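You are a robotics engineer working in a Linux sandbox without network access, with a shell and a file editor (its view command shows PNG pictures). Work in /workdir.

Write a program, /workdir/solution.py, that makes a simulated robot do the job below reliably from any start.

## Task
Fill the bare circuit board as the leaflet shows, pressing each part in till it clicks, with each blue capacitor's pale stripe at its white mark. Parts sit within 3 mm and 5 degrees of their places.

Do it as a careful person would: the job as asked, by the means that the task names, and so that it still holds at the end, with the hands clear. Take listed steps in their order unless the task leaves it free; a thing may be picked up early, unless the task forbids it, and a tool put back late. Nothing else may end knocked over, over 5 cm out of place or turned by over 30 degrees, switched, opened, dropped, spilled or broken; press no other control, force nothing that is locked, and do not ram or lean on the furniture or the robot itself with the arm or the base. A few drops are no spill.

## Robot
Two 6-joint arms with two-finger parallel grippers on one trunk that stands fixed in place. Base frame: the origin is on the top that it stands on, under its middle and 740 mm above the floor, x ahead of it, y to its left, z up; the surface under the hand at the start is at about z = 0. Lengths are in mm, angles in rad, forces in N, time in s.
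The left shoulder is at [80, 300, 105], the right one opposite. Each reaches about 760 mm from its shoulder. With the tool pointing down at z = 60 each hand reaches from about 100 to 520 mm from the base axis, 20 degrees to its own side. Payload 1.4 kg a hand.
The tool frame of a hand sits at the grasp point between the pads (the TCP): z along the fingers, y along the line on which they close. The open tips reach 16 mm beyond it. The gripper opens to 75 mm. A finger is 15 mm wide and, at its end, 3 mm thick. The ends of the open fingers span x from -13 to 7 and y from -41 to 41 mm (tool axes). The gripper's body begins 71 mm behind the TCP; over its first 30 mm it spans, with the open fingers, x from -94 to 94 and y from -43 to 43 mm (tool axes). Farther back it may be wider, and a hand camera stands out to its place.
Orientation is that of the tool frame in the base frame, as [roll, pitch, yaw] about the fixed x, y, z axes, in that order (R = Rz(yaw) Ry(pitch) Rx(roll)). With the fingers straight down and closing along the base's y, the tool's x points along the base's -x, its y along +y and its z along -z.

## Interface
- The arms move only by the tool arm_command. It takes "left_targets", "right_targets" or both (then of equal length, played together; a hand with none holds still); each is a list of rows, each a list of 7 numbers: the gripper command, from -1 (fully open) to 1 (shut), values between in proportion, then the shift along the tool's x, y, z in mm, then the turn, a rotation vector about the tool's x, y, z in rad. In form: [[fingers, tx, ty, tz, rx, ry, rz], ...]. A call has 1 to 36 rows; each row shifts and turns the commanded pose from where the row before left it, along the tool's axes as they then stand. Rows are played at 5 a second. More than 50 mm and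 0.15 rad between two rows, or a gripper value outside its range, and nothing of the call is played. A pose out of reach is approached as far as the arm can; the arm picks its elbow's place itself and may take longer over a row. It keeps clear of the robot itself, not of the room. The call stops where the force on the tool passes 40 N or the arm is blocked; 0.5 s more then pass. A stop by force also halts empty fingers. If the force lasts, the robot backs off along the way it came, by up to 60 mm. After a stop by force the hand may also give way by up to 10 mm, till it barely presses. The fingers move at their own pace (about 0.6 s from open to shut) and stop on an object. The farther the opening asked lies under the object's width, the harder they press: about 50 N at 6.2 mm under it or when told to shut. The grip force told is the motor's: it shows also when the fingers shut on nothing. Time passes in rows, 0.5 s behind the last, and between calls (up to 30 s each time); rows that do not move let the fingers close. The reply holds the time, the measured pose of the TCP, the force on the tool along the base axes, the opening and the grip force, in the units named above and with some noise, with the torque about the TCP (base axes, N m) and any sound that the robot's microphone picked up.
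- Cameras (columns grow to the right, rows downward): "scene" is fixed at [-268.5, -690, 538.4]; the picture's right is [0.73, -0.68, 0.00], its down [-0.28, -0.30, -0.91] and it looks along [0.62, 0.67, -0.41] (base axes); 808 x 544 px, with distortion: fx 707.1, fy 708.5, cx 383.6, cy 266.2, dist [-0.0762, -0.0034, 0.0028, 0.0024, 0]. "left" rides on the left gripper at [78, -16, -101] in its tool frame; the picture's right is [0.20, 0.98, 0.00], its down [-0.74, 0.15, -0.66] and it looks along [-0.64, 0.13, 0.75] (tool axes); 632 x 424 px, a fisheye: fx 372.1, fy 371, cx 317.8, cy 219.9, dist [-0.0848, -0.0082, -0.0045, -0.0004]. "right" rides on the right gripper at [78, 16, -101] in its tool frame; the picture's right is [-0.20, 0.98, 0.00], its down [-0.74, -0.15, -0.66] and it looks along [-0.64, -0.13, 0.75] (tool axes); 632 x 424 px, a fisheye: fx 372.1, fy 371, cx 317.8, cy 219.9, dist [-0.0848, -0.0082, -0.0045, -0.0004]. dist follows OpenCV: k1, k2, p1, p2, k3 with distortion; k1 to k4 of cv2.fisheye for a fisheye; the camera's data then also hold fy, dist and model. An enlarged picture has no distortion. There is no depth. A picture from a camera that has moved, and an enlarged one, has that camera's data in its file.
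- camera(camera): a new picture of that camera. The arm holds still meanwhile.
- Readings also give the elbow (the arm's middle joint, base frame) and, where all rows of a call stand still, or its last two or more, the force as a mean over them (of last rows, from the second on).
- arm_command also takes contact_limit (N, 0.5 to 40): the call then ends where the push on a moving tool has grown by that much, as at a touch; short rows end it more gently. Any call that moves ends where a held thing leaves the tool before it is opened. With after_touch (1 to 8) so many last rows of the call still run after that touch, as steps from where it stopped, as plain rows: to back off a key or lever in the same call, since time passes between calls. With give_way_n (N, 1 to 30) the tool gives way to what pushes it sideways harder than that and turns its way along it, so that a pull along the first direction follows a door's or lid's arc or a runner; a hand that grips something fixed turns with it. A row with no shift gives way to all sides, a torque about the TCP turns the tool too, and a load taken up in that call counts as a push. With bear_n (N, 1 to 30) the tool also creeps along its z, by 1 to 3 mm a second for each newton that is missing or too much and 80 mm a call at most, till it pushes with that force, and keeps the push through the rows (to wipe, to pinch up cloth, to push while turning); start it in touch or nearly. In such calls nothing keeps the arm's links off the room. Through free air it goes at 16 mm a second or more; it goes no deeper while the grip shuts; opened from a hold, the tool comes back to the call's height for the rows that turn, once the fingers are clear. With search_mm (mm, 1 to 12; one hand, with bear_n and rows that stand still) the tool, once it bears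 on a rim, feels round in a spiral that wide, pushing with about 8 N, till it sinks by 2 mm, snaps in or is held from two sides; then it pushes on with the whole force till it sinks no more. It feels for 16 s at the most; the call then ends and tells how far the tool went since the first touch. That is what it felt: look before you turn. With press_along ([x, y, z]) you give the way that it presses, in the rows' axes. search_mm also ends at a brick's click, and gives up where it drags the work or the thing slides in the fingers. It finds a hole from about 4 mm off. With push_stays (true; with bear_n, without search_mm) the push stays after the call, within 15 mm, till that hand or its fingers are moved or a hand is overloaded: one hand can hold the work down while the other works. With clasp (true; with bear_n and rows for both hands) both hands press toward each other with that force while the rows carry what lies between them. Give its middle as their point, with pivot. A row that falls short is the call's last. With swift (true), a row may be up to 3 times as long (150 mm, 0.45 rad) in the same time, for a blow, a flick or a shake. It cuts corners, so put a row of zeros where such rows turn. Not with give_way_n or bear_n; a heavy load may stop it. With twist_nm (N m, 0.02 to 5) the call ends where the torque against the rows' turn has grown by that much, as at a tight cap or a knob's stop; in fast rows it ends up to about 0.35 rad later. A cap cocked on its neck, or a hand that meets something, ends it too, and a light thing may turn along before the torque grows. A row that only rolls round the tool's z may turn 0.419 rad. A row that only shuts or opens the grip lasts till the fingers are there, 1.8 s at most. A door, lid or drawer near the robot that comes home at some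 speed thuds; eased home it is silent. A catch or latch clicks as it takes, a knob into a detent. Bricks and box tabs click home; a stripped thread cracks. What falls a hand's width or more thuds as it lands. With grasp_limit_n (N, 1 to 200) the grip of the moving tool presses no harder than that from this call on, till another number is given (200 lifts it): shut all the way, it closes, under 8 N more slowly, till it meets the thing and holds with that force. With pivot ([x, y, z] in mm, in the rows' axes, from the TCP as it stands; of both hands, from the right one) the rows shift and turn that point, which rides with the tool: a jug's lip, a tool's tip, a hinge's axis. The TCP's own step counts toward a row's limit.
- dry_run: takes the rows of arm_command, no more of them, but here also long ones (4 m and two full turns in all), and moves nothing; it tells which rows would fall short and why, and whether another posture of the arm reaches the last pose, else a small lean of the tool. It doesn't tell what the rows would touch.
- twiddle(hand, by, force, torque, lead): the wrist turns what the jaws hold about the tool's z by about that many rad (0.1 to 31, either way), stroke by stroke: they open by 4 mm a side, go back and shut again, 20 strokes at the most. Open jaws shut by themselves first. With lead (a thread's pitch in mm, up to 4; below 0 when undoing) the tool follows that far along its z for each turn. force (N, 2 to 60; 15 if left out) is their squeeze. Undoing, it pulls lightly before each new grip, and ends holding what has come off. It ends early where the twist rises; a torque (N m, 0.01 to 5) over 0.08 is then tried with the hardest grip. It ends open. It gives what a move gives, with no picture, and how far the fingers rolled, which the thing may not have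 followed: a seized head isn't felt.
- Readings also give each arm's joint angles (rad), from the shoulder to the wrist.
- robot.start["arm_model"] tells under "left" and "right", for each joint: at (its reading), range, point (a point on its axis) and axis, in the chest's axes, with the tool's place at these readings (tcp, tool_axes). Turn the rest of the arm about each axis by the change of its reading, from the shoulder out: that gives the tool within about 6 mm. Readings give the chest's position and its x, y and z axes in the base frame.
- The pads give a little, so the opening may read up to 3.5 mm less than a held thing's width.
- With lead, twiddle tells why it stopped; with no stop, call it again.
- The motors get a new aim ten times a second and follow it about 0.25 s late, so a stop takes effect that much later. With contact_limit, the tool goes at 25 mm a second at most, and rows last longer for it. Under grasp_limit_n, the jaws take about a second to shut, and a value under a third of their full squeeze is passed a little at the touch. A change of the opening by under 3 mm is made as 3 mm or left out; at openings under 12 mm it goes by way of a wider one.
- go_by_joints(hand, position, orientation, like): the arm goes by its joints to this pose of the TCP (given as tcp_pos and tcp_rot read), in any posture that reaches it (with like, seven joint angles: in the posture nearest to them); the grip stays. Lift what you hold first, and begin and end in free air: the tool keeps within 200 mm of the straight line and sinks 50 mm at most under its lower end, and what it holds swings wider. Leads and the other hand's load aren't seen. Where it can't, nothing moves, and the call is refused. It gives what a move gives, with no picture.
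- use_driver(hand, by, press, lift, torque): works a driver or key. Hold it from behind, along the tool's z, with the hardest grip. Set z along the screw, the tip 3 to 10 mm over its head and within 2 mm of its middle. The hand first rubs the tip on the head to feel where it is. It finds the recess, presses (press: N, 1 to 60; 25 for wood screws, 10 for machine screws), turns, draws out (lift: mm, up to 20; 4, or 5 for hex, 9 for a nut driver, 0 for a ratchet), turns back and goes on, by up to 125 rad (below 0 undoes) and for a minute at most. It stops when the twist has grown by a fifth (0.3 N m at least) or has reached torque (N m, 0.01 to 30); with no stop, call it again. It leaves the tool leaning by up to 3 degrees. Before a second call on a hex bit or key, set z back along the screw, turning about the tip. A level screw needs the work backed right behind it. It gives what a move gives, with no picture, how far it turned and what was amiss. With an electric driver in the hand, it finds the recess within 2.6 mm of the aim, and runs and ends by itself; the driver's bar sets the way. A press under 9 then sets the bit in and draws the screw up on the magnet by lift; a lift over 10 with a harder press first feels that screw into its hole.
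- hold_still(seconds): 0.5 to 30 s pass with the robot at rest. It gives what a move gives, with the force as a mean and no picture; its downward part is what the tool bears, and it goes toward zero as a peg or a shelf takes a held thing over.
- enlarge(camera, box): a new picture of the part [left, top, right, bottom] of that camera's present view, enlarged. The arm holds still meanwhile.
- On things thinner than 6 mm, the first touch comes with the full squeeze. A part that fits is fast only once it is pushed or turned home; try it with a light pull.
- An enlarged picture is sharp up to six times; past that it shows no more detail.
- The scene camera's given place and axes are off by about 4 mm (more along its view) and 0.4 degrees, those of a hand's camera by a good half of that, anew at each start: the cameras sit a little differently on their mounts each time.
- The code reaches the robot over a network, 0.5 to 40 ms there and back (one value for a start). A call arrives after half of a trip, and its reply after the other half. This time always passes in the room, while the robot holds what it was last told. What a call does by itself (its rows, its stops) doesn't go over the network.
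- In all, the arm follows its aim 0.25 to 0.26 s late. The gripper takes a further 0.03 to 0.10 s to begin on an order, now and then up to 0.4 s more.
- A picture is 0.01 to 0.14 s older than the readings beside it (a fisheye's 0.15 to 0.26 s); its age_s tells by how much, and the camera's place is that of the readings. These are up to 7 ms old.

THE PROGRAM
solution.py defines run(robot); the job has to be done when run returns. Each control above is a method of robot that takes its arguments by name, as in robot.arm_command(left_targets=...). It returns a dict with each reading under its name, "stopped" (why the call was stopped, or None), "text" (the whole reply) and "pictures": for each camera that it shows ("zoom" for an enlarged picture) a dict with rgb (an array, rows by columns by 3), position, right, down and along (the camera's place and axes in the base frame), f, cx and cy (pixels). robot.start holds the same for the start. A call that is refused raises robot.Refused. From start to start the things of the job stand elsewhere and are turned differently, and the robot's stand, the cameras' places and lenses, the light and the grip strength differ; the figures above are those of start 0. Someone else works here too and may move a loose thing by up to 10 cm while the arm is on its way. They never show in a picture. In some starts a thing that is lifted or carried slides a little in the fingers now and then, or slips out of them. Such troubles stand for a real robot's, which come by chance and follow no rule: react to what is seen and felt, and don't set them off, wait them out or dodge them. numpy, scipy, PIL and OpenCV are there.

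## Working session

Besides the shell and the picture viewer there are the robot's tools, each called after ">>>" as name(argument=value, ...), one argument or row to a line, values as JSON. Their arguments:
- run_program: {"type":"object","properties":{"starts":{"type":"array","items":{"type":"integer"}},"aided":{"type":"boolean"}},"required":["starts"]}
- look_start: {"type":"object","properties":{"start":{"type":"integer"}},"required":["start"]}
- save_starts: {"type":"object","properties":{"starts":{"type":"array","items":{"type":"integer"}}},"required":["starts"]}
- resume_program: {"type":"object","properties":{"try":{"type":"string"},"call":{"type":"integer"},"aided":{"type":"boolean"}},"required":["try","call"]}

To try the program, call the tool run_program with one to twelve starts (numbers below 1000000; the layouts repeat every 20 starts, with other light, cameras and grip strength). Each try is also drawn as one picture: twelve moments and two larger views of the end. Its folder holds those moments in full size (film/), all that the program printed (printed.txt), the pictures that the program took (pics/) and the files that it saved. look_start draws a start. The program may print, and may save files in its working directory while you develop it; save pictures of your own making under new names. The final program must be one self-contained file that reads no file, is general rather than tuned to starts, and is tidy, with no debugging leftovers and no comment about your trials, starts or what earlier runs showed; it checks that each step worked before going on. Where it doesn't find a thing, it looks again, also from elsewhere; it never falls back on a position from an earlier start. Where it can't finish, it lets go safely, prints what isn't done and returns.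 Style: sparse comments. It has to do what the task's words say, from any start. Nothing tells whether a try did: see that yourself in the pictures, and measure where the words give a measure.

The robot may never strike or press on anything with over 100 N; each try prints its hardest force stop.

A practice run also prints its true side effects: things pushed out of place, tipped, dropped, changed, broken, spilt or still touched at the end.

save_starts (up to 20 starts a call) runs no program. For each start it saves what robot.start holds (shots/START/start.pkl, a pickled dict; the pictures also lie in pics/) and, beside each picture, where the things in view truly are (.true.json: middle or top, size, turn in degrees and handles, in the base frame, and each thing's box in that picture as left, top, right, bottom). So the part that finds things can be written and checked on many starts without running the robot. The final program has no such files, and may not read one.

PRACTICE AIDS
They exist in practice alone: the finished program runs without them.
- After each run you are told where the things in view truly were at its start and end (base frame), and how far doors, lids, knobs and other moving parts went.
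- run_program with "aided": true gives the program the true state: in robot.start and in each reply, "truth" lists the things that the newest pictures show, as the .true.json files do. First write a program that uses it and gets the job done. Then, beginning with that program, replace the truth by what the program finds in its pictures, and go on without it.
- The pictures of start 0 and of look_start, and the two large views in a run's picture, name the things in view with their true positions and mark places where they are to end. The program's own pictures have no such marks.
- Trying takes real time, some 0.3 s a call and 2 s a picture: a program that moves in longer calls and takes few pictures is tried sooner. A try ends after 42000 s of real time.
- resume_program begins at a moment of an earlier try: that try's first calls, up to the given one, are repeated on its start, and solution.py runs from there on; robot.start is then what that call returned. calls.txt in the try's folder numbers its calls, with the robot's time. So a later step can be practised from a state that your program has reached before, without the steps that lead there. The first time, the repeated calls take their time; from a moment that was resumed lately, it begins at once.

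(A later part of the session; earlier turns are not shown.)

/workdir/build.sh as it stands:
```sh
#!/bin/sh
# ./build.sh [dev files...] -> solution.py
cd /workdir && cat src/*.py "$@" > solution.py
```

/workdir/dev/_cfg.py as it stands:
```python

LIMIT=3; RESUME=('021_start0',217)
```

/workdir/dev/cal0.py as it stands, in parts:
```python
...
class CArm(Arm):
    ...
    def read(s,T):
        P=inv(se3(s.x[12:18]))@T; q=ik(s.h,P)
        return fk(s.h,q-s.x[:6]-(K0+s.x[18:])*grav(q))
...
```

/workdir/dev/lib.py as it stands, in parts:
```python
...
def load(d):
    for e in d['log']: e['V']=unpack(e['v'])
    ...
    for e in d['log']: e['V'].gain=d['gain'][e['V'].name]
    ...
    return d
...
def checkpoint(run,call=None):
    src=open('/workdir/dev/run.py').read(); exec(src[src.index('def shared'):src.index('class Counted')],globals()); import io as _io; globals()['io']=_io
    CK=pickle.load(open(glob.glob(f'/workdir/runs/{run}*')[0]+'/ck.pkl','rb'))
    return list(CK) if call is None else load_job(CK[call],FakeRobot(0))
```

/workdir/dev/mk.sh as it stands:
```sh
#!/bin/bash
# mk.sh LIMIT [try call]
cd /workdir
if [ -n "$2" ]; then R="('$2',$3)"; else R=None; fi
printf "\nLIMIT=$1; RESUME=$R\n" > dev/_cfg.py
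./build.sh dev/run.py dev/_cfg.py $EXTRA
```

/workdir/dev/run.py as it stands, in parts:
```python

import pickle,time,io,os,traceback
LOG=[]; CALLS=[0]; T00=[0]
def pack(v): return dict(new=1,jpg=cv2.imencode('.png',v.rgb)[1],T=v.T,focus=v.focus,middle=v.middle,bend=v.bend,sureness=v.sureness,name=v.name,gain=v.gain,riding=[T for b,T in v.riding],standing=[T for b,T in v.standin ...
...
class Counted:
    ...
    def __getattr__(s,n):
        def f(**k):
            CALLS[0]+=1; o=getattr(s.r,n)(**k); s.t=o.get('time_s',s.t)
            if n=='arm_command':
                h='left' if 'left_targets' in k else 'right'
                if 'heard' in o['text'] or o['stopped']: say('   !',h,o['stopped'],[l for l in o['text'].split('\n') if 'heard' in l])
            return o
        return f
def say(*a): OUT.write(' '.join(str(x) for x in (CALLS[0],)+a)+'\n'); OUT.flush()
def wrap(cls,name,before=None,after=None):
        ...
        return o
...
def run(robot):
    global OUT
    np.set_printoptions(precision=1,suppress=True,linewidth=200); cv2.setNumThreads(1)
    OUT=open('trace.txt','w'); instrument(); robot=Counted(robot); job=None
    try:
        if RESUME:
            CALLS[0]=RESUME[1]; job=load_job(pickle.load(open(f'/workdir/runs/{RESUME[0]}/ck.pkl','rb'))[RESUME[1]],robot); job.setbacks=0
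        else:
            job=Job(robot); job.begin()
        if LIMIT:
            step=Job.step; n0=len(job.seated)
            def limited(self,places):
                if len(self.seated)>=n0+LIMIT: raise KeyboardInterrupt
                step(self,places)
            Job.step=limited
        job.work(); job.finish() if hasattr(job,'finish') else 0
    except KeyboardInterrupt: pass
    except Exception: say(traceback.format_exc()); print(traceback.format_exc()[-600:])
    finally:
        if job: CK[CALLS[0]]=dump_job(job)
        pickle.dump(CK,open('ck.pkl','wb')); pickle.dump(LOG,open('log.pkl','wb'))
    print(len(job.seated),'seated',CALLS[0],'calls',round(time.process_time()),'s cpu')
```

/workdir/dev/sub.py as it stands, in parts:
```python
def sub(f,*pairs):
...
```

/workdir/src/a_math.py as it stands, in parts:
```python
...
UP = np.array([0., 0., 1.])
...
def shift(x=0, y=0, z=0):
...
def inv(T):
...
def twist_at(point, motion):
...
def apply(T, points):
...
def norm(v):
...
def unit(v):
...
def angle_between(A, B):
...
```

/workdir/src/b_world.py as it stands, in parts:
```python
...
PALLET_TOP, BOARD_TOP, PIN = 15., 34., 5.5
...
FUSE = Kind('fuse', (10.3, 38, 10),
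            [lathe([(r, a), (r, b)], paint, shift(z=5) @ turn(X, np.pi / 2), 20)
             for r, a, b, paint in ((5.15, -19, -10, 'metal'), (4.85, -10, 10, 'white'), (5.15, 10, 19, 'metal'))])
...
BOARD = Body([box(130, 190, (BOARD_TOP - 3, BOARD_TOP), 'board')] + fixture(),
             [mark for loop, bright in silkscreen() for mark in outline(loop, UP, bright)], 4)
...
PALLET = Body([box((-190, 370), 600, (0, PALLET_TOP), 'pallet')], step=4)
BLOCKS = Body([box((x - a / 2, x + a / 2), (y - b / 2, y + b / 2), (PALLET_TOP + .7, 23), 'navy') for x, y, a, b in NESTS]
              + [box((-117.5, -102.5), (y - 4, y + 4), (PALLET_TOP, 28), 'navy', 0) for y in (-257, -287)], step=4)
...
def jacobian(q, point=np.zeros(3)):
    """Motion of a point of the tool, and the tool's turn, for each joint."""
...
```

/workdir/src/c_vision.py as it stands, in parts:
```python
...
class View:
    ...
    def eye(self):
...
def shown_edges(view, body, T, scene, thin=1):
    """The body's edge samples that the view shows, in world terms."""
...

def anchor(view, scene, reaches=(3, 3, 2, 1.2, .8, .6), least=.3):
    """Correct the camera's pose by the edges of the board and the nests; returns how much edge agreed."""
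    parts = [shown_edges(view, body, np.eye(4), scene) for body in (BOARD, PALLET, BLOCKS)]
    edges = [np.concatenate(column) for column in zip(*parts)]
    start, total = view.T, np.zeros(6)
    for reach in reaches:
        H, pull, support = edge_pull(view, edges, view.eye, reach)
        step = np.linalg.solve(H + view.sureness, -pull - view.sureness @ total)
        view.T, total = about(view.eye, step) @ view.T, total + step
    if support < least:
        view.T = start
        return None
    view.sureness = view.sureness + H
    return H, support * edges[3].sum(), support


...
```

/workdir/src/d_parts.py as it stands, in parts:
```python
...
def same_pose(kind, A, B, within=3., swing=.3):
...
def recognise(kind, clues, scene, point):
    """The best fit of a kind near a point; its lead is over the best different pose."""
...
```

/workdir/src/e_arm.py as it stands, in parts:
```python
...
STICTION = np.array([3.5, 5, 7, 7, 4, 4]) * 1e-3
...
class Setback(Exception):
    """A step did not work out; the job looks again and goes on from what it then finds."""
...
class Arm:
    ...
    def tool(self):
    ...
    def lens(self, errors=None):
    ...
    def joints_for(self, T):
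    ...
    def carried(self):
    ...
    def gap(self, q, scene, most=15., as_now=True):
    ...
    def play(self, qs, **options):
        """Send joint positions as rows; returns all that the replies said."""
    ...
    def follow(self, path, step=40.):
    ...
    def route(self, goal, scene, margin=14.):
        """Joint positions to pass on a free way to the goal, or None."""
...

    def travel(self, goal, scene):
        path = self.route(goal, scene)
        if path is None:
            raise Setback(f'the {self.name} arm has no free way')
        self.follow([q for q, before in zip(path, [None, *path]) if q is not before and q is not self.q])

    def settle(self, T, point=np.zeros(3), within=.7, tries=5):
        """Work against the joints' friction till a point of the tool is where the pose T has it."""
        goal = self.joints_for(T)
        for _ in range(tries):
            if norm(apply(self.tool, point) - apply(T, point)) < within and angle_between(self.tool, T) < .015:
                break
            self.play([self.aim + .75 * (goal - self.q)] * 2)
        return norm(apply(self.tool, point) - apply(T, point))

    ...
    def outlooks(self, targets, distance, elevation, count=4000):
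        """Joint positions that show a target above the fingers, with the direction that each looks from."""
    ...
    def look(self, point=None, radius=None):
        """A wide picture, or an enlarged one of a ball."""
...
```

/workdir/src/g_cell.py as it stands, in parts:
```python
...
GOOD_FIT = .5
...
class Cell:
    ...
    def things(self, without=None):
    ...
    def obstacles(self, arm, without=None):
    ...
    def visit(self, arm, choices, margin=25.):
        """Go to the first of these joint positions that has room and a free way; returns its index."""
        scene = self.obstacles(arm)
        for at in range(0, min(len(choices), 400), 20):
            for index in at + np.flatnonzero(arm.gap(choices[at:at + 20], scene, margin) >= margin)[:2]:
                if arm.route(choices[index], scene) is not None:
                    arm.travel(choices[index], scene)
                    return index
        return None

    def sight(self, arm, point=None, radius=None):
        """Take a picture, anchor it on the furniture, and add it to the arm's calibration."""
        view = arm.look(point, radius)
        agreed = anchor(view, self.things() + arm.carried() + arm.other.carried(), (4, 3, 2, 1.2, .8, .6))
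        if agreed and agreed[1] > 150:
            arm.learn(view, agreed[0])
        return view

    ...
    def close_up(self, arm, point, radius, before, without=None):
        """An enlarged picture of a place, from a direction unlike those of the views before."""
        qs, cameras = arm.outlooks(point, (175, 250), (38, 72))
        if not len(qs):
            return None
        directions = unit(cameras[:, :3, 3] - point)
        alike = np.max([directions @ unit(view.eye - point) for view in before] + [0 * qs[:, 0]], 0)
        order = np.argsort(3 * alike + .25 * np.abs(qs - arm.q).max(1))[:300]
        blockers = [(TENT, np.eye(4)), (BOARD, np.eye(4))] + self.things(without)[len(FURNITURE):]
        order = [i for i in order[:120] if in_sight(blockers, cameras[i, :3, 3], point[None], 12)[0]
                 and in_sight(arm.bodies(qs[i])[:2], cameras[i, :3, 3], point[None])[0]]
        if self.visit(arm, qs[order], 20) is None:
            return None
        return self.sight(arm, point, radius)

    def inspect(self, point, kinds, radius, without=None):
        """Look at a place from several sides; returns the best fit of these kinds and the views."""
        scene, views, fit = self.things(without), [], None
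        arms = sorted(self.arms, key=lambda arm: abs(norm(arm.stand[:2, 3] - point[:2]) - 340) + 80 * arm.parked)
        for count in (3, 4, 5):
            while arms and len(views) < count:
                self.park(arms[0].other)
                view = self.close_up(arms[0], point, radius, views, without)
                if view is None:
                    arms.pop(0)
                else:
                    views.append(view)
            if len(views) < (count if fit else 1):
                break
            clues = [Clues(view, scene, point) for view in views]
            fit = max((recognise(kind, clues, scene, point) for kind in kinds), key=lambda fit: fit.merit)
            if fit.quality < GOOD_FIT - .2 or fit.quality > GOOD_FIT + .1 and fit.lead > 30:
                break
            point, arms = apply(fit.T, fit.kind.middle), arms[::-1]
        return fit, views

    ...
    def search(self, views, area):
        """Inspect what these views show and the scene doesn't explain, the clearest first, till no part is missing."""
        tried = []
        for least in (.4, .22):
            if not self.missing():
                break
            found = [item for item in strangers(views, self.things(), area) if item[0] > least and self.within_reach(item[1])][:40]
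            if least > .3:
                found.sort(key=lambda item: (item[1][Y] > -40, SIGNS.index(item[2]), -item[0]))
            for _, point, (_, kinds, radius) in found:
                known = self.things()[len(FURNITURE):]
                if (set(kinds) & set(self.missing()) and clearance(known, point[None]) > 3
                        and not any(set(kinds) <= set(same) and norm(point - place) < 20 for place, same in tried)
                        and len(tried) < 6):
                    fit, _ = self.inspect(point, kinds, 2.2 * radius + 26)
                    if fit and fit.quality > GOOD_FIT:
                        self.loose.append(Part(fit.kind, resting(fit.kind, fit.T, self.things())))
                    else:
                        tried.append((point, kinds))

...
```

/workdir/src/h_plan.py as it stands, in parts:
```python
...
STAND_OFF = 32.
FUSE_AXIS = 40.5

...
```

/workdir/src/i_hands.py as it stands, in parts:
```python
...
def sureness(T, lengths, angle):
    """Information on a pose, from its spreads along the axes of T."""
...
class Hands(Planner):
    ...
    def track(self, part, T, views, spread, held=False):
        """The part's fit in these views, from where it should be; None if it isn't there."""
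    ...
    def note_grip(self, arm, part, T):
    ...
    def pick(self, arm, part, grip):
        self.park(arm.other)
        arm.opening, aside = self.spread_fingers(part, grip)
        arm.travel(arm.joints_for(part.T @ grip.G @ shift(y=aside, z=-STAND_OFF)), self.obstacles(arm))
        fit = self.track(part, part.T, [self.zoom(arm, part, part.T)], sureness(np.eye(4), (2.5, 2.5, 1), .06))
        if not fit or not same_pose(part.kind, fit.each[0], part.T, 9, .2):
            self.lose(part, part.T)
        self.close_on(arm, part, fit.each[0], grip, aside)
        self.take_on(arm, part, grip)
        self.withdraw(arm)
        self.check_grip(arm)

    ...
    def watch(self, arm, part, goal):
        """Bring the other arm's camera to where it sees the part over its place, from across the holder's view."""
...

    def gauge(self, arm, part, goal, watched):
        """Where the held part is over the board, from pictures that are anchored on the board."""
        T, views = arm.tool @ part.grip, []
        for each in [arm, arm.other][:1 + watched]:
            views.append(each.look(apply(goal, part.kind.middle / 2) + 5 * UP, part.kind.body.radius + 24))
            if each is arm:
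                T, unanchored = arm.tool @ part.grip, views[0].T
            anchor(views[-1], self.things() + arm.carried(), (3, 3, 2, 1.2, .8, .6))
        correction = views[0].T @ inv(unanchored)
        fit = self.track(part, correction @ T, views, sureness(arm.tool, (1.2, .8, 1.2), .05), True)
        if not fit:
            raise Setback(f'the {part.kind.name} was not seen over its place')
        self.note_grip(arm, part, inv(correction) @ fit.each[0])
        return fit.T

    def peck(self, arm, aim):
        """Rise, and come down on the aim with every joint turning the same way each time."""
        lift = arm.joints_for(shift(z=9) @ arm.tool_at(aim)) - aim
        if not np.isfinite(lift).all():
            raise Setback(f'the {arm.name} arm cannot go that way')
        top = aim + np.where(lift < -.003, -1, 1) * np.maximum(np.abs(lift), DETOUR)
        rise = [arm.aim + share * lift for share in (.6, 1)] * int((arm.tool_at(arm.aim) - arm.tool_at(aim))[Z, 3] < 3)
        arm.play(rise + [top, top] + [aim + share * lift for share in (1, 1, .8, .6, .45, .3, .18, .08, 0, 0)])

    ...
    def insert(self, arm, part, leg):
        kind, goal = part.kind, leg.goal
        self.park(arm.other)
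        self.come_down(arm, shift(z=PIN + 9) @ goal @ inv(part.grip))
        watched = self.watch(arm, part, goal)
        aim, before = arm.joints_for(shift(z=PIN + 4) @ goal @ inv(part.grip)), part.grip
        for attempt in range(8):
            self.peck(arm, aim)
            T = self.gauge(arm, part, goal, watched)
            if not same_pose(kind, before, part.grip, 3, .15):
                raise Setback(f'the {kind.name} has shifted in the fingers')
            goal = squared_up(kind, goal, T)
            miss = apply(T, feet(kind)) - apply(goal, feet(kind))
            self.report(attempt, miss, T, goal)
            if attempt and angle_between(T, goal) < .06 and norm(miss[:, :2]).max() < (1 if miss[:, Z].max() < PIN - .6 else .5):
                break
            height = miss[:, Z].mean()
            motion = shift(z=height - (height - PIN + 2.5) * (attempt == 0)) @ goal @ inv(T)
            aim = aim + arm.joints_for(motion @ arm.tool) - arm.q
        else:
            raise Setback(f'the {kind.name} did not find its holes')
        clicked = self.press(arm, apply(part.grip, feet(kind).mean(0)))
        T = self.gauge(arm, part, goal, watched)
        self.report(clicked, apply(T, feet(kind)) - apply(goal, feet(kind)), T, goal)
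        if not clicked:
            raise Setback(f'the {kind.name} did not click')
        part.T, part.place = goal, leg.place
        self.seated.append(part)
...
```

```bash
cd /workdir && python - <<'EOF'
exec(open('dev/sub.py').read())
sub('src/h_plan.py','FUSE_AXIS = 40.5','FUSE_AXIS = 42.')
sub('src/c_vision.py','''def anchor(view, scene, reaches=(3, 3, 2, 1.2, .8, .6), least=.3):
    """Correct the camera's pose by the edges of the board and the nests; returns how much edge agreed."""
    parts = [shown_edges(view, body, np.eye(4), scene) for body in (BOARD, PALLET, BLOCKS)]
''','''def anchor(view, scene, reaches=(3, 3, 2, 1.2, .8, .6), least=.3, landmarks=()):
    """Correct the camera's pose by the edges of the board and the nests; returns how much edge agreed."""
    parts = [shown_edges(view, body, T, scene) for body, T in [(body, np.eye(4)) for body in (BOARD, PALLET, BLOCKS)] + list(landmarks)]
''')
sub('src/e_arm.py','''    def travel(self, goal, scene):
        path = self.route(goal, scene)
        if path is None:
            raise Setback(f'the {self.name} arm has no free way')
        self.follow([q for q, before in zip(path, [None, *path]) if q is not before and q is not self.q])
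''','''    def travel(self, goal, scene, path=None):
        path = path or self.route(goal, scene) or self.route(goal, scene, 8)
        if path is None:
            raise Setback(f'the {self.name} arm has no free way')
        self.follow([q for q, before in zip(path, [None, *path]) if q is not before and q is not self.q])
''','''        goal = self.joints_for(T)
        for _ in range(tries):
            if norm(apply(self.tool, point) - apply(T, point)) < within and angle_between(self.tool, T) < .015:
                break
            self.play([self.aim + .75 * (goal - self.q)] * 2)
''','''        goal, levers = self.joints_for(T), np.maximum(norm(jacobian(self.q, point)[:3].T), 60)
        for _ in range(tries):
            if norm(apply(self.tool, point) - apply(T, point)) < within and angle_between(self.tool, T) < .015:
                break
            miss, ahead = goal - self.q, self.aim - self.q
            push = np.sign(miss) * np.maximum(np.sign(miss) * ahead, .6 * STICTION) + .8 * miss
            self.play([self.q + np.where(np.abs(miss) * levers > .5 * within, np.clip(push, -.025, .025), .7 * ahead)] * 2)
''')
sub('src/g_cell.py','''                if arm.route(choices[index], scene) is not None:
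                    arm.travel(choices[index], scene)
''','''                if path := arm.route(choices[index], scene):
                    arm.travel(choices[index], scene, path)
''','''    def sight(self, arm, point=None, radius=None):
        """Take a picture, anchor it on the furniture, and add it to the arm's calibration."""
        view = arm.look(point, radius)
        agreed = anchor(view, self.things() + arm.carried() + arm.other.carried(), (4, 3, 2, 1.2, .8, .6))
''','''    def anchor(self, view, reaches):
        scene = self.things() + [item for arm in self.arms for item in arm.carried()]
        return anchor(view, scene, reaches, landmarks=[(part.kind.bulk, part.T) for part in self.seated])

    def sight(self, arm, point=None, radius=None, unsure=False):
        """Take a picture, anchor it on the furniture, and add it to the arm's calibration."""
        view = arm.look(point, radius)
        if unsure:
            view.sureness = np.diag(np.repeat([3, .012], 3) ** -2.)
        agreed = self.anchor(view, (7, 7, 5, 5) * unsure + (4, 3, 2, 1.2, .8, .6))
''','''        qs, cameras = arm.outlooks(point, (175, 250), (38, 72))
        if not len(qs):
            return None
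        directions = unit(cameras[:, :3, 3] - point)
        alike = np.max([directions @ unit(view.eye - point) for view in before] + [0 * qs[:, 0]], 0)
        order = np.argsort(3 * alike + .25 * np.abs(qs - arm.q).max(1))[:300]
''','''        qs, cameras = arm.outlooks(point, (175, 290), (38, 75), 6000)
        if not len(qs):
            return None
        offsets = cameras[:, :3, 3] - point
        alike = np.max([unit(offsets) @ unit(view.eye - point) for view in before] + [0 * qs[:, 0]], 0)
        order = np.argsort(3 * alike + .25 * np.abs(qs - arm.q).max(1) + norm(offsets) / 400)[:1500]
        order = order[arm.gap(qs[order], self.obstacles(arm), 20) >= 20]
''','order = [i for i in order[:120] if','order = [i for i in order[:90] if',
'''            fit = max((recognise(kind, clues, scene, point) for kind in kinds), key=lambda fit: fit.merit)
''','''            fit, *others = sorted((recognise(kind, clues, scene, point) for kind in kinds), key=lambda fit: -fit.merit)
            fit.lead = min([fit.lead] + [fit.merit - other.merit for other in others])
''','if fit and fit.quality > GOOD_FIT:','if fit and fit.quality > GOOD_FIT + .2 * (fit.lead < 15):')
s=open('src/i_hands.py').read()
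a=s.index('    def gauge('); b=s.index('    def peck(')
s=s[:a]+'''    def gauge(self, arm, part, goal, fixes):
        """Where the held part is over the board; fixes keeps what each camera's pose had to be corrected by."""
        views = []
        for each, fix in fixes.items():
            view = each.look(apply(inv(fix) @ goal, part.kind.middle / 2) + 5 * UP, part.kind.body.radius + 26)
            told, view.T = view.T, fix @ view.T
            if not self.anchor(view, (3, 3, 2, 1.2, .8, .6)):
                view.sureness = view.sureness / 9
            fixes[each] = view.T @ inv(told)
            views.append(view)
        fit = self.track(part, fixes[arm] @ arm.tool @ part.grip, views, sureness(arm.tool, (1.2, .8, 1.2), .05), True)
        if not fit:
            raise Setback(f'the {part.kind.name} was not seen over its place')
        self.note_grip(arm, part, inv(fixes[arm]) @ fit.each[0])
        return fit.T

'''+s[b:]
open('src/i_hands.py','w').write(s)
sub('src/i_hands.py','''        watched = self.watch(arm, part, goal)
''','''        fixes = {}
        for each in [arm, arm.other][:1 + self.watch(arm, part, goal)]:
            view = self.sight(each, unsure=True)
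            fixes[each] = view.T @ inv(each.tool @ each.lens())
''',"aim, before = arm.joints_for(shift(z=PIN + 4) @ goal @ inv(part.grip)), part.grip\n        for attempt in range(8):",
"aim, before = arm.joints_for(inv(fixes[arm]) @ shift(z=PIN + 2) @ goal @ inv(part.grip)), part.grip\n        for attempt in range(12):",
"T = self.gauge(arm, part, goal, watched)\n            if","T = self.gauge(arm, part, goal, fixes)\n            if",
"T = self.gauge(arm, part, goal, watched)\n        self.rep","T = self.gauge(arm, part, goal, fixes)\n        self.rep",
'''            if attempt and angle_between(T, goal) < .06 and norm(miss[:, :2]).max() < (1 if miss[:, Z].max() < PIN - .6 else .5):
                break
            height = miss[:, Z].mean()
            motion = shift(z=height - (height - PIN + 2.5) * (attempt == 0)) @ goal @ inv(T)
            aim = aim + arm.joints_for(motion @ arm.tool) - arm.q
''','''            height, aside = miss[:, Z].mean(), norm(miss[:, :2]).max()
            if attempt and angle_between(T, goal) < .06 and aside < 1.2 and (height < PIN - 1.2 or kind is FUSE and aside < .7):
                break
            motion = shift(z=PIN - 4 if not attempt or height > PIN + 1 else height) @ goal @ inv(T)
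            aim = aim + (arm.joints_for(motion @ arm.tool) - arm.q) * (1 if attempt < 2 else .7)
''',"if not fit or not same_pose(part.kind, fit.each[0], part.T, 9, .2):","if not fit or not same_pose(part.kind, fit.each[0], part.T, 9, .2 if fit.edges > .5 else .08):")
sub('dev/run.py',"""                if 'heard' in o['text'] or o['stopped']: say('   !',h,o['stopped'],[l for l in o['text'].split('\\n') if 'heard' in l])
""","""                odd=[l for l in o['text'].split('\\n') if not l.startswith(('time_s','left_','right_','chest'))and l.strip()]
                odd=[l for l in odd if re.sub(r'[-\\d.]+','',l) not in SEEN or 'heard' in l or 'short' in l]; SEEN.update(re.sub(r'[-\\d.]+','',l) for l in odd)
                if odd or o['stopped']: say('   !',h,o['stopped'],odd)
""","import pickle,time,io,os,traceback\n","import pickle,time,io,os,traceback,re\nSEEN=set(); MOVES=[]\n",
"    N=[0]\n","""    N=[0]
    def sighted(view,job,arm,point=None,radius=None,unsure=False):
        if unsure:
            LOG.append(dict(tag='sight',call=CALLS[0],views=[pack(view)],fit=None,q=view.q,scene=[(p.kind.name,p.T) for p in job.loose+job.seated]))
            c=view.eye+150*view.T[:3,2]; say('   sight',f'#{len(LOG)-1}',arm.name,twist_at(c,view.T@inv(OLD[0]))*np.repeat([1,57.3],3),twist_at(c,view.T@inv(arm.tool@arm.lens()))[:3])
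    OLD=[0]; wrap(Arm,'look',None,lambda v,*a:OLD.__setitem__(0,v.T)); wrap(Cell,'sight',after=sighted)
    def moved(text,arm,qs,**k):
        MOVES.append((CALLS[0],arm.name,np.array(qs),arm.motors,arm.force,sys._getframe(2).f_code.co_name))
        if MOVES[-1][-1]=='press': say('   press',(arm.q-arm.aim)*1e3,arm.force,(arm.tool@arm.load.grip)[:3,3])
        elif np.abs(arm.q-arm.aim).max()>.03: say('   OFF',arm.name,(arm.q-arm.aim)*1e3)
    wrap(Arm,'play',after=moved)
""","pickle.dump(LOG,open('log.pkl','wb'))","pickle.dump(LOG,open('log.pkl','wb')); pickle.dump(MOVES,open('moves.pkl','wb'))","import pickle,time,io","import sys,pickle,time,io")
EOF
python - <<'EOF'
exec(open('/workdir/dev/lib.py').read()); print(checkpoint('022'))
EOF
dev/mk.sh 6 022_start0 297 >/dev/null; grep -n "plan" runs/022_start0/trace.txt | head -20
```

```text
[217, 220, 238, 256, 277, 299, 316, 330, 332, 349, 370, 393]
1:217 plan fuse 0.7 r 1.2 1s
5:220 plan fuse 0.7 r 1.2 1s
15:238 plan red header 0 lr 5.2 3s
22:256 plan red header 0.7 lr 4.0 0s
30:277 plan red header 0.7 r 0.7 0s
42:299 plan white header 0 lr 3.6 2s
51:316 plan white header 0 lr 3.6 2s
59:330 plan white header 0 lr 3.6 2s
64:332 plan white header 0 lr 3.8 1s
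71:349 plan white header 0.7 lr 2.7 0s
79:370 plan white header 0.7 r 0.0 0s
```

```bash
cd /workdir && dev/mk.sh 0
```

```text
(no output)
```

>>> run_program(
  starts=[0,3],
  aided=true,
)

```text
start 0: the program ran to its end; ended at 840 s after 417 calls; force stops 0; side effects: cb header0 is still touched; picture: runs/023_start0/film.png
truly, at the start (base frame, mm): cartridge fuse middle [470.0, -222.0, 20.0], turned 106.0 degrees; white header middle [179.0, 164.0, 20.0], turned -83.0 degrees; red header middle [153.0, -103.0, 9.0], turned -90.0 degrees; film capacitor middle [316.0, 172.0, 21.0], turned 111.0 degrees; film capacitor middle [314.0, -300.0, 21.0], turned -101.0 degrees; power relay middle [214.0, 109.0, 29.0], turned 132.0 degrees; cement resistor middle [211.0, -85.0, 20.0], turned 135.0 degrees; cement resistor middle [140.0, 126.0, 5.0], turned 166.0 degrees; finned rectifier middle [263.0, 37.0, 23.0], turned -13.0 degrees; ring choke middle [462.0, -33.0, 25.0], turned -112.0 degrees; electrolytic capacitor middle [408.0, 144.0, 31.0], turned 47.0 degrees; electrolytic capacitor middle [474.0, 65.0, 31.0], turned 9.0 degrees; electrolytic capacitor middle [472.0, -164.0, 31.0], turned -116.0 degrees; electrolytic capacitor middle [465.0, -339.0, 31.0], turned -137.0 degrees; bare board middle [353.0, -70.0, 38.0], turned -90.0 degrees; board kit pallet middle [443.0, -70.0, 20.0], turned -90.0 degrees
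truly, at the end (base frame, mm): cartridge fuse middle [307.0, -83.0, 42.0], turned -90.0 degrees; white header middle [307.0, 8.0, 70.0], turned 90.0 degrees; red header middle [307.0, -154.0, 37.0], turned 90.0 degrees; film capacitor middle [316.0, 172.0, 21.0], turned 111.0 degrees; film capacitor middle [314.0, -300.0, 21.0], turned -101.0 degrees; power relay middle [214.0, 109.0, 29.0], turned 132.0 degrees; cement resistor middle [211.0, -85.0, 20.0], turned 135.0 degrees; cement resistor middle [140.0, 126.0, 5.0], turned 166.0 degrees; finned rectifier middle [263.0, 37.0, 23.0], turned -13.0 degrees; ring choke middle [462.0, -33.0, 25.0], turned -112.0 degrees; electrolytic capacitor middle [408.0, 144.0, 31.0], turned 47.0 degrees; electrolytic capacitor middle [474.0, 65.0, 31.0], turned 9.0 degrees; electrolytic capacitor middle [472.0, -164.0, 31.0], turned -116.0 degrees; electrolytic capacitor middle [465.0, -339.0, 31.0], turned -137.0 degrees; bare board middle [353.0, -70.0, 38.0], turned -90.0 degrees; board kit pallet middle [443.0, -70.0, 20.0], turned -90.0 degrees
the white header has shifted in the fingers
the white header has shifted in the fingers
the white header was not seen over its place
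the white header was not seen over its place
2 seated 417 calls 96 s cpu

start 3: the program ran to its end; ended at 1166 s after 636 calls; force stops 1, the hardest at 40 N; side effects: none; picture: runs/023_start3/film.png
truly, at the start (base frame, mm): cartridge fuse middle [250.0, -303.0, 20.0], turned 29.0 degrees; white header middle [405.0, 199.0, 22.0], turned 84.0 degrees; red header middle [345.0, 144.0, 20.0], turned 107.0 degrees; film capacitor middle [378.0, 110.0, 21.0], turned -97.0 degrees; film capacitor middle [427.0, -257.0, 21.0], turned -56.0 degrees; power relay middle [401.0, 300.0, 14.0], turned -16.0 degrees; cement resistor middle [553.0, 275.0, 20.0], turned 172.0 degrees; cement resistor middle [588.0, 211.0, 20.0], turned 103.0 degrees; finned rectifier middle [506.0, -41.0, 23.0], turned 136.0 degrees; ring choke middle [471.0, -313.0, 25.0], turned -58.0 degrees; electrolytic capacitor middle [443.0, 125.0, 31.0], turned -169.0 degrees; electrolytic capacitor middle [501.0, 29.0, 31.0], turned 87.0 degrees; electrolytic capacitor middle [447.0, -197.0, 31.0], turned 48.0 degrees; electrolytic capacitor middle [575.0, -274.0, 31.0], turned 94.0 degrees; bare board middle [403.0, -20.0, 38.0], turned -90.0 degrees; board kit pallet middle [493.0, -20.0, 20.0], turned -90.0 degrees
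truly, at the end (base frame, mm): cartridge fuse middle [357.0, -32.0, 42.0], turned 90.0 degrees; white header middle [357.0, 58.0, 37.0], turned 90.0 degrees; red header middle [358.0, -104.0, 37.0], turned -90.0 degrees; film capacitor middle [378.0, 110.0, 21.0], turned -96.0 degrees; film capacitor middle [400.0, 2.0, 41.0], turned -90.0 degrees; power relay middle [401.0, 300.0, 14.0], turned -16.0 degrees; cement resistor middle [553.0, 275.0, 20.0], turned 172.0 degrees; cement resistor middle [588.0, 211.0, 20.0], turned 103.0 degrees; finned rectifier middle [506.0, -41.0, 23.0], turned 136.0 degrees; ring choke middle [471.0, -313.0, 25.0], turned -58.0 degrees; electrolytic capacitor middle [443.0, 125.0, 31.0], turned -169.0 degrees; electrolytic capacitor middle [501.0, 29.0, 31.0], turned 87.0 degrees; electrolytic capacitor middle [447.0, -197.0, 31.0], turned 48.0 degrees; electrolytic capacitor middle [575.0, -274.0, 31.0], turned 94.0 degrees; bare board middle [403.0, -20.0, 38.0], turned -90.0 degrees; board kit pallet middle [493.0, -20.0, 20.0], turned -90.0 degrees
the right arm stopped: stopped in row 5 (right hand): the force on the tool passed its limit at 40 N (the readings are from after the stop); the commanded pose is now the measured one
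the film capacitor did not find its holes
the film capacitor did not find its holes
the film capacitor did not find its holes
the left hand did not get hold of the film capacitor
the left hand did not get hold of the film capacitor
the left hand did not get hold of the film capacitor
the left hand did not get hold of the film capacitor
4 seated 636 calls 165 s cpu
```

```bash
cd /workdir; grep -v inspect runs/023_start0/trace.txt | cut -c1-330
```

```text
1    ! left None ["left joints allow a turn about the tool's z of: [2.094, -2.094]"]
2    ! right None ["right joints allow a turn about the tool's z of: [2.094, -2.094]"]
194    OFF left [ 22.9 -11.5   2.4 -14.3 -16.8 -33.8]
205 plan fuse 0 r 1.7 1s
205  pick t=478
207    fit #19 e0.54 c0.59 [ 0.6  0.2  0.1 -0.2  5.1  0.1]
212    settle 1.5->0.7 in 4
217    settle 1.1->0.4 in 4
218    width right 0.0 9.2
220    fit #20 e0.54 c-0.00 [ 0.  -0.4 -0.2  0.3  0.1 -0.4]
220 plan fuse 0.7 r 1.2 1s
220  insert t=501
224    sight #21 right [-0.1 -0.5  0.3 -0.   0.   0. ] [-0.1 -0.4  0.3]
225    sight #22 left [ 0.5 -0.1  0.1 -0.  -0.1  0. ] [0.3 0.  0.1]
228    fit #23 e0.51 c-0.22 [-0.2 -0.2  0.5  1.9  0.   1.1] [-0.2 -0.2  0.5  1.9  0.   1.1]
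228   peck 0 [-0.9  1.6 10. ] [-0.1  1.7  8.9] [ 2.1 -0.   1.4]
231    fit #24 e0.52 c-0.16 [ 0.  -0.1 -0.1  0.5 -0.   0.2] [ 0.  -0.1 -0.1  0.5 -0.   0.2]
231   peck 1 [-0.3  0.5  5.1] [0.1 0.5 4.8] [ 0.7 -0.   0.6]
232    press [  0.  -34.8 -14.3   0.6 -17.8   0.9] [1.1 1.1 8.2] [-41.5 -11.4  44.9]
233    ! right None ['heard: snap']
233    press [  0.  -47.6 -34.2   2.8 -29.7   4.7] [0.2 0.3 9.5] [-42.5 -11.7  40.2]
234    press [ 0.  -2.8 -2.2  1.3 -6.8  0. ] [0.5 0.5 3.3] [-41.3 -12.1  41.7]
236    fit #25 e0.42 c-0.16 [-0.1  0.   0.1 -0.1  0.1 -0.3] [-0.1  0.   0.1 -0.1  0.1 -0.3]
236   peck True [-0.3  0.   0.5] [-0.1  0.   0.4] [0.2 0.4 0.4]
237    width right 15.2 15.1
239 plan red header 0 lr 5.2 3s
239  pick t=534
242    fit #26 e0.74 c0.61 [-0.4 -0.6  0.9 -0.  -0.   0. ]
248    settle 1.3->1.6 in 5
252    settle 2.2->0.3 in 3
253    width left 0.0 10.8
255    fit #27 e0.74 c0.49 [-0.1 -0.1  0.9 -0.   0.8  0.1]
255 plan red header 0.7 lr 3.7 1s
255  hand_over t=561
259    fit #28 e0.80 c0.09 [-0.8 -0.7  0.9 -0.6 -0.3  1.4] [ 0.1  0.2 -0.  -0.7 -0.2  1.2]
262    settle 1.6->0.6 in 2
263    settle 0.7->0.7 in 0
264    width right 0.0 10.8
265    width left 19.8 19.8
267    fit #29 e0.78 c0.05 [-0.3 -0.3 -0.4  0.8 -0.7  0.7]
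268 plan red header 0.7 r 0.0 0s
268  insert t=585
272    sight #30 right [ 0.4 -0.7  0.3 -0.   0.  -0.1] [ 0.3 -0.6  0.3]
273    sight #31 left [ 0.2  0.7 -0.  -0.   0.1  0.1] [0.2 0.6 0. ]
276    fit #32 e0.78 c0.49 [ 0.3  0.  -0.3 -1.5 -0.1 -0.9] [ 0.3  0.  -0.3 -1.5 -0.1 -0.9]
276   peck 0 [0.6 1.8 8.8] [0.6 1.8 8.9] [-1.4 -0.4 -0.3]
279    fit #33 e0.76 c0.50 [-0.1 -0.1  0.2 -0.1  0.3  0.2] [-0.1 -0.1  0.2 -0.1  0.3  0.2]
279   peck 1 [-1.6 -1.8  5.5] [-1.6 -1.8  5.5] [-0.1  0.2  0.2]
282    fit #34 e0.78 c0.49 [ 0.   0.1 -0.  -0.2 -0.4 -0. ] [ 0.1  0.1 -0.  -0.2 -0.4 -0. ]
282   peck 2 [1.  1.4 5.5] [1.  1.4 5.5] [-0.1 -0.6 -0. ]
285    fit #35 e0.62 c0.48 [ 0.6  0.5 -1.  -0.5  0.8  0.1] [ 0.6  0.5 -1.  -0.5  0.8  0.1]
285   peck 3 [0.6 0.2 0.3] [0.6 0.2 0.4] [-0.8  1.1 -0.1]
286    press [  0.  -32.5 -14.3   7.1  16.2  -2.3] [1.1 0.8 8.5] [-45.1 -84.7  32.7]
287    press [  0.  -52.9 -32.2  14.2  31.2  -6.2] [ 0.2  0.7 14.5] [-45.7 -85.   31.4]
288    ! right None ['heard: snap']
288    press [  0.  -65.5 -50.9  19.7  45.9  -8.3] [ 0.1  1.6 18.6] [-45.9 -84.7  29.8]
289    press [ 0.  -8.3 -2.1  1.2  2.6  1.1] [0.4 0.3 1.5] [-45.3 -83.8  32.4]
291    fit #36 e0.63 c0.58 [-0.2 -0.7  0.2 -0.   0.2  0.1] [-0.2 -0.7  0.2 -0.   0.2  0.1]
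291   peck True [-0.2 -0.3 -0.1] [-0.2 -0.3 -0.1] [-0.7  1.3  0.1]
292    width right 16.8 16.7
294 plan white header 0 lr 4.0 2s
294  pick t=628
297    fit #37 e0.86 c0.80 [-0.2 -0.3  0.8  0.4 -0.1 -0.1]
301    settle 1.9->0.6 in 3
307    settle 1.3->0.4 in 5
308    width left 0.0 18.7
310    fit #38 e0.70 c0.57 [ 0.6  0.1  0.7 -0.  -0.2  0.2]
310 plan white header 0.7 lr 2.7 0s
310  hand_over t=651
314    fit #39 e0.73 c-0.09 [-1.1 -0.7 -0.5 -0.3 -0.4  0.1] [-0.1  0.1  0.2 -0.3 -0.4  0.2]
316    settle 2.3->0.6 in 1
322    settle 2.7->0.5 in 5
323    width right 0.0 8.8
324    width left 27.7 27.7
326    fit #40 e0.55 c-0.40 [-0.1  0.7  0.1 -0.6 -1.4 -1.5]
327 plan white header 0.7 r 0.0 0s
327  insert t=678
332    sight #41 right [ 0.   0.4  0.1 -0.1  0.1  0.1] [0.  0.4 0.1]
333    sight #42 left [-0.7  0.1  0.4 -0.1  0.1 -0.1] [-0.7  0.1  0.4]
336    fit #43 e0.41 c0.11 [ 0.7  2.5 -4.8 -1.7  3.1 -0.1] [ 0.7  2.5 -4.8 -1.7  3.  -0.1]
336 SETBACK the white header has shifted in the fingers
336  recover t=699
337    OFF right [  1.5  -7.7  30.5 -14.7   0.1  -0.5]
337 plan white header 0.7 r 0.0 0s
337  insert t=702
342    sight #44 right [-0.2  0.1  0.1 -0.1  0.1  0.1] [-0.2  0.1  0.1]
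343    sight #45 left [-0.2  0.3  0.4 -0.1  0.2 -0.1] [-0.2  0.3  0.3]
346    fit #46 e0.69 c-0.08 [-0.1  0.2 -0.1  0.5 -1.6  0.2] [-0.1  0.3 -0.1  0.5 -1.6  0.2]
346   peck 0 [-2.9 -0.3  5.5] [-3.1 -0.3  5.5] [ 0.3 -1.4  0.7]
349    fit #47 e0.30 c0.10 [ -1.3   0.   -1.2   1.4 -18.9   0.4] [ -1.3   0.   -1.2   1.4 -18.9   0.4]
349 SETBACK the white header has shifted in the fingers
349  recover t=724
350 plan white header 0.7 None 1s
350 plan white header 1.4 rl>put 2.8 3s
350  hand_over t=726
355    fit #48 e0.37 c0.20 [-0.8 -1.1  1.1 -1.3  1.5 -0.4] [-0.2  0.6  1.2 -1.1  1.4 -0.4]
361    settle 2.1->1.5 in 5
367    settle 0.7->0.5 in 5
368    width left 0.0 18.7
369    width right 17.8 17.8
371    fit #49 e0.56 c0.67 [ 0.5 -0.1 -0.6 18.1 -3.1 10.5]
372 plan white header 0.7 lr 2.7 0s
372  hand_over t=767
376    fit #50 e0.61 c0.26 [ 1.8 -1.5 -0.9  0.   0.5 -0.5] [ 0.   0.  -0.1 -0.   0.4 -0.3]
382    settle 2.5->1.7 in 5
387    settle 1.8->0.3 in 4
388    width right 0.0 9.2
389    width left 27.7 27.7
391    fit #51 e0.69 c-0.44 [-0.2 -0.4  0.1 -0.7  0.4 -0.6]
392 plan white header 0.7 r 0.0 0s
392  insert t=796
396    sight #52 right [ 0.1  0.1  0.4 -0.1  0.   0.1] [0.1 0.1 0.4]
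397    sight #53 left [ 0.1  0.5  0.1 -0.2  0.1  0.1] [0.1 0.5 0.2]
400    fit #54 e0.65 c-0.05 [-0.1  0.   0.1  0.2  0.8  0.1] [-0.1  0.1  0.1  0.3  0.8  0.1]
400   peck 0 [-2.9 -0.7  5.5] [-3.  -0.7  5.5] [-0.1  1.1  0.4]
403    fit #55 NONE
403 SETBACK the white header was not seen over its place
403  recover t=815
404 plan white header 0.7 r 0.0 0s
404  insert t=817
409    sight #56 right [ 0.4 -0.1  0.5 -0.1  0.1 -0. ] [ 0.3 -0.1  0.5]
410    sight #57 left [-1.1 -0.8  2.8 -0.1 -0.5 -0.2] [-1.1 -0.8  2.6]
413    fit #58 e0.53 c-0.05 [-0.3 -0.2  0.3 -0.3 -0.8 -0.2] [-0.3 -0.2  0.3 -0.3 -0.8 -0.2]
413   peck 0 [-3.8 -1.8  5.8] [-3.8 -1.8  5.7] [-0.7 -0.5  0.2]
416    fit #59 NONE
416 SETBACK the white header was not seen over its place
416  recover t=838
```

```bash
cd /workdir && python dev/v.py 023_start0 43 47 54 55; cat > dev/t.py <<'EOF'
exec(open('/workdir/dev/lib.py').read())
np.set_printoptions(precision=1)
for r in ('023_start0','023_start3'):
    M=pickle.load(open(f'runs/{r}/moves.pkl','rb')); last=None
    for n,(c,h,qs,q,f,who) in enumerate(M):
        if who=='peck' and (r[-1]=='0' or c<450): print(c,h[0],'res',(q-qs[-1])*1e3,'daim',(qs[-1]-last)*1e3 if last is not None else '','lift',(qs[-10]-qs[-1])*1e3,f); last=qs[-1]
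EOF
python dev/t.py
```

```text
226 r res [ 2.6 -3.7 -1.6 -0.   0.  -0.8] daim  lift [ -0.4  -6.1 -28.2  34.3  -0.    0.4] [0.6 0.  0.8]
229 r res [ 2.2 -9.3 -6.5  6.2  0.4  4.2] daim [  6.2  32.4  -4.9   0.4 -23.8 -30.8] lift [ -0.4  -7.  -26.9  34.   -0.    0.4] [ 0.8 -0.2  2.3]
274 r res [ 1.2 -0.6 -6.   2.1  0.   3.1] daim [ -345.6  -154.4   161.2   -18.9    -4.5 -1217.1] lift [ -0.3  -7.  -28.1  35.2  -0.    0.3] [-0.5  0.2  0.4]
277 r res [ -0.9 -12.   -7.3  13.4   0.4   6.1] daim [-18.4  -4.   36.  -38.1  23.9  22.9] lift [ -0.3  -8.1 -27.2  35.3  -0.    0.3] [0.6 0.8 4.9]
280 r res [  0.9 -12.   -8.9  10.1   0.2   3.6] daim [ 2.4  3.3 -4.7 -3.2 -0.3 -6.3] lift [ -0.3  -8.  -27.2  35.2  -0.    0.3] [0.8 0.3 4.2]
283 r res [-1.1 -0.9 -3.1  1.1  0.9  4.8] daim [-4.6  2.2 -1.3  5.2  4.6  4.7] lift [ -0.3  -8.1 -27.1  35.2  -0.    0.3] [ 0.1 -0.8  3.9]
334 r res [ 4.6 -5.4 -2.7  9.4  1.2  2.1] daim [ 503.6  453.7 -673.2  243.7   -1.6 1075.8] lift [ -0.4  -1.2 -33.7  34.9  -0.    0.4] [1.9 3.2 4. ]
344 r res [ 3.4 -6.4 17.5 -6.7 -0.3  4. ] daim [ 11.2 -72.9  92.8 -74.4 -30.5 -10.9] lift [ -0.4  -1.9 -32.7  34.6   0.    0.4] [0.7 1.3 2.4]
347 r res [ 3.3 -3.3 -2.3  9.  -4.7  0.4] daim [-15.   31.5 -32.9  19.5  18.4   2.7] lift [ -0.4  -1.9 -32.7  34.6  -0.    0.4] [0.5 1.3 1.5]
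398 r res [ 3.3 -4.1 13.5 -2.6 -3.2  1.3] daim [-2.2  2.1 -0.3  1.3 31.4 12.8] lift [ -0.4  -2.  -32.6  34.6  -0.    0.4] [ 1.4  1.  -0.1]
401 r res [ 3.7 -1.6  5.1  3.4 -0.9  3.5] daim [  1.1  -1.6  17.9 -28.1 -14.5  -9. ] lift [ -0.4  -2.6 -31.6  34.2  -0.    0.4] [ 0.5 -0.5  0.7]
411 r res [ 2.4 -7.8 18.6 -2.8 -0.8  1.9] daim [ 6.1 -2.8 -9.7 20.  -1.4  1.5] lift [ -0.4  -2.1 -32.4  34.5  -0.    0.4] [-0.2  1.3  0. ]
414 r res [ 5.2 -7.8  4.   6.7 -5.8 -3.9] daim [-11.7  10.7  -1.7 -14.6  14.    8.7] lift [ -0.4  -2.5 -31.8  34.3  -0.    0.4] [1.2 1.2 2.9]
224 r res [ 0.4 -1.8 12.  -4.9  3.8  5.4] daim  lift [ -0.4  -0.9 -34.2  35.1  -0.    0.4] [ 0.3  1.7 -0.6]
227 r res [ 1.8 -0.4 -3.9 10.1  1.7  4.1] daim [  1.2  26.7 -21.9  10.3 -13.7 -10.7] lift [ -0.4  -1.1 -33.8  34.9  -0.    0.4] [2.3 2.8 4.1]
303 l res [  4.7  14.4 -22.4  14.9   2.2   0.1] daim [-1767.7   310.7  -594.8    57.8   -60.9 -1417. ] lift [   0.2   33.4 -101.5   68.    -0.    -0.2] [ 1.1 -1.4  0.2]
306 l res [  4.    7.8 -25.4  20.5   6.1  -0.7] daim [ -1.2 -15.9  46.6 -28.6 -15.2  -9.2] lift [  0.2  24.6 -83.6  59.   -0.   -0.2] [ 3.9 -3.6  2.8]
309 l res [ 4.6  1.3  3.4 -0.1  4.7 -1. ] daim [ -2.2  20.3 -39.2  23.6   0.5   0.4] lift [  0.2  30.8 -96.3  65.4  -0.   -0.2] [ 0.9 -1.6 -0.2]
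360 r res [6.4 3.2 0.7 0.6 3.5 3.7] daim [1829.  -272.5  477.1 -221.9  274.8 1354.3] lift [ -0.4   2.  -39.2  37.2   0.1   0.4] [0.5 0.8 1.6]
363 r res [ 5.   4.2 -2.1  3.4  3.9  3.4] daim [ -7.   -4.6  23.7 -20.4  -7.2   5.3] lift [ -0.4   1.1 -37.5  36.5   0.1   0.4] [ 1.3  1.3 -0.5]
414 l res [  6.9   8.1 -17.1  16.    5.7  -0.9] daim [-1591.7   -43.9    59.2    36.   -314.3 -1569.8] lift [  0.2   0.6 -36.6  36.1  -0.   -0.2] [ 2.6 -2.4  1.2]
417 l res [  8.5   3.9 -28.8  31.8   7.4  -0.5] daim [-18.5  -0.3  31.8 -31.8  14.   -5.2] lift [  0.2  -0.8 -34.3  35.2  -0.   -0.2] [ 0.7 -0.5  3.9]
420 l res [ 10.9   2.7 -27.2  33.6   5.6  -1.6] daim [ -9.3  21.7 -37.3  28.6  17.8   1. ] lift [  0.2  -0.2 -35.4  35.6  -0.   -0.2] [ 1.3 -0.7  4.3]
423 l res [ 10.5   5.7 -30.4  37.    7.1   4.5] daim [  4.6 -14.4  24.9 -23.8 -15.5  -4.1] lift [  0.2  -0.6 -34.6  35.3  -0.   -0.2] [1.1 0.  3. ]
426 l res [ 10.3   2.6 -24.9  31.9  10.3   0.5] daim [  5.  -16.2  28.  -25.1 -14.2  -5.2] lift [  0.2  -1.1 -33.8  35.   -0.   -0.2] [ 1.  -0.1  2.9]
429 l res [ 11.2  10.8 -40.3  45.4   7.4   1.3] daim [ -0.6   7.7 -13.1  10.2   0.   -0.5] lift [  0.2  -0.9 -34.2  35.1  -0.   -0.2] [ 1.5 -0.1  3.1]
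432 l res [ 13.2   8.8 -36.9  41.8  -2.2   1.8] daim [ -6.9  13.7 -23.7  20.4  17.7   2.3] lift [  0.2  -0.5 -34.9  35.4  -0.   -0.2] [ 0.6 -0.1  4.3]
435 l res [  9.4   0.9 -22.7  28.5   7.    4. ] daim [  3.6 -17.   29.2 -24.1  -7.3  -3.2] lift [  0.2  -1.  -34.1  35.1  -0.   -0.2] [ 1.3 -0.6  3.9]
438 l res [ 10.1   4.5 -28.9  33.5   4.7   2.5] daim [ -3.   20.6 -35.5  31.7   9.2  -0.5] lift [  0.2  -0.4 -35.1  35.5  -0.   -0.2] [ 0.4 -0.8  3. ]
441 l res [ 11.8  12.1 -40.5  41.3   0.8   0.5] daim [ 1.3 -7.2 12.3 -9.4 -0.7 -0. ] lift [  0.2  -0.6 -34.7  35.3  -0.   -0.2] [ 1.1 -1.2  4.3]
444 l res [ 10.7  12.  -40.   39.5   2.    3.3] daim [  1.3 -10.6  18.2 -14.6  -1.1  -0.9] lift [  0.2  -0.9 -34.2  35.1  -0.   -0.2] [ 0.8 -0.9  4.8]
447 l res [  9.2  -3.6 -14.4  18.6   5.4   2.6] daim [  4.9 -11.9  20.5 -16.9 -10.2  -3. ] lift [  0.2  -1.2 -33.6  34.9  -0.   -0.2] [ 2.3 -0.6  4.4]
```

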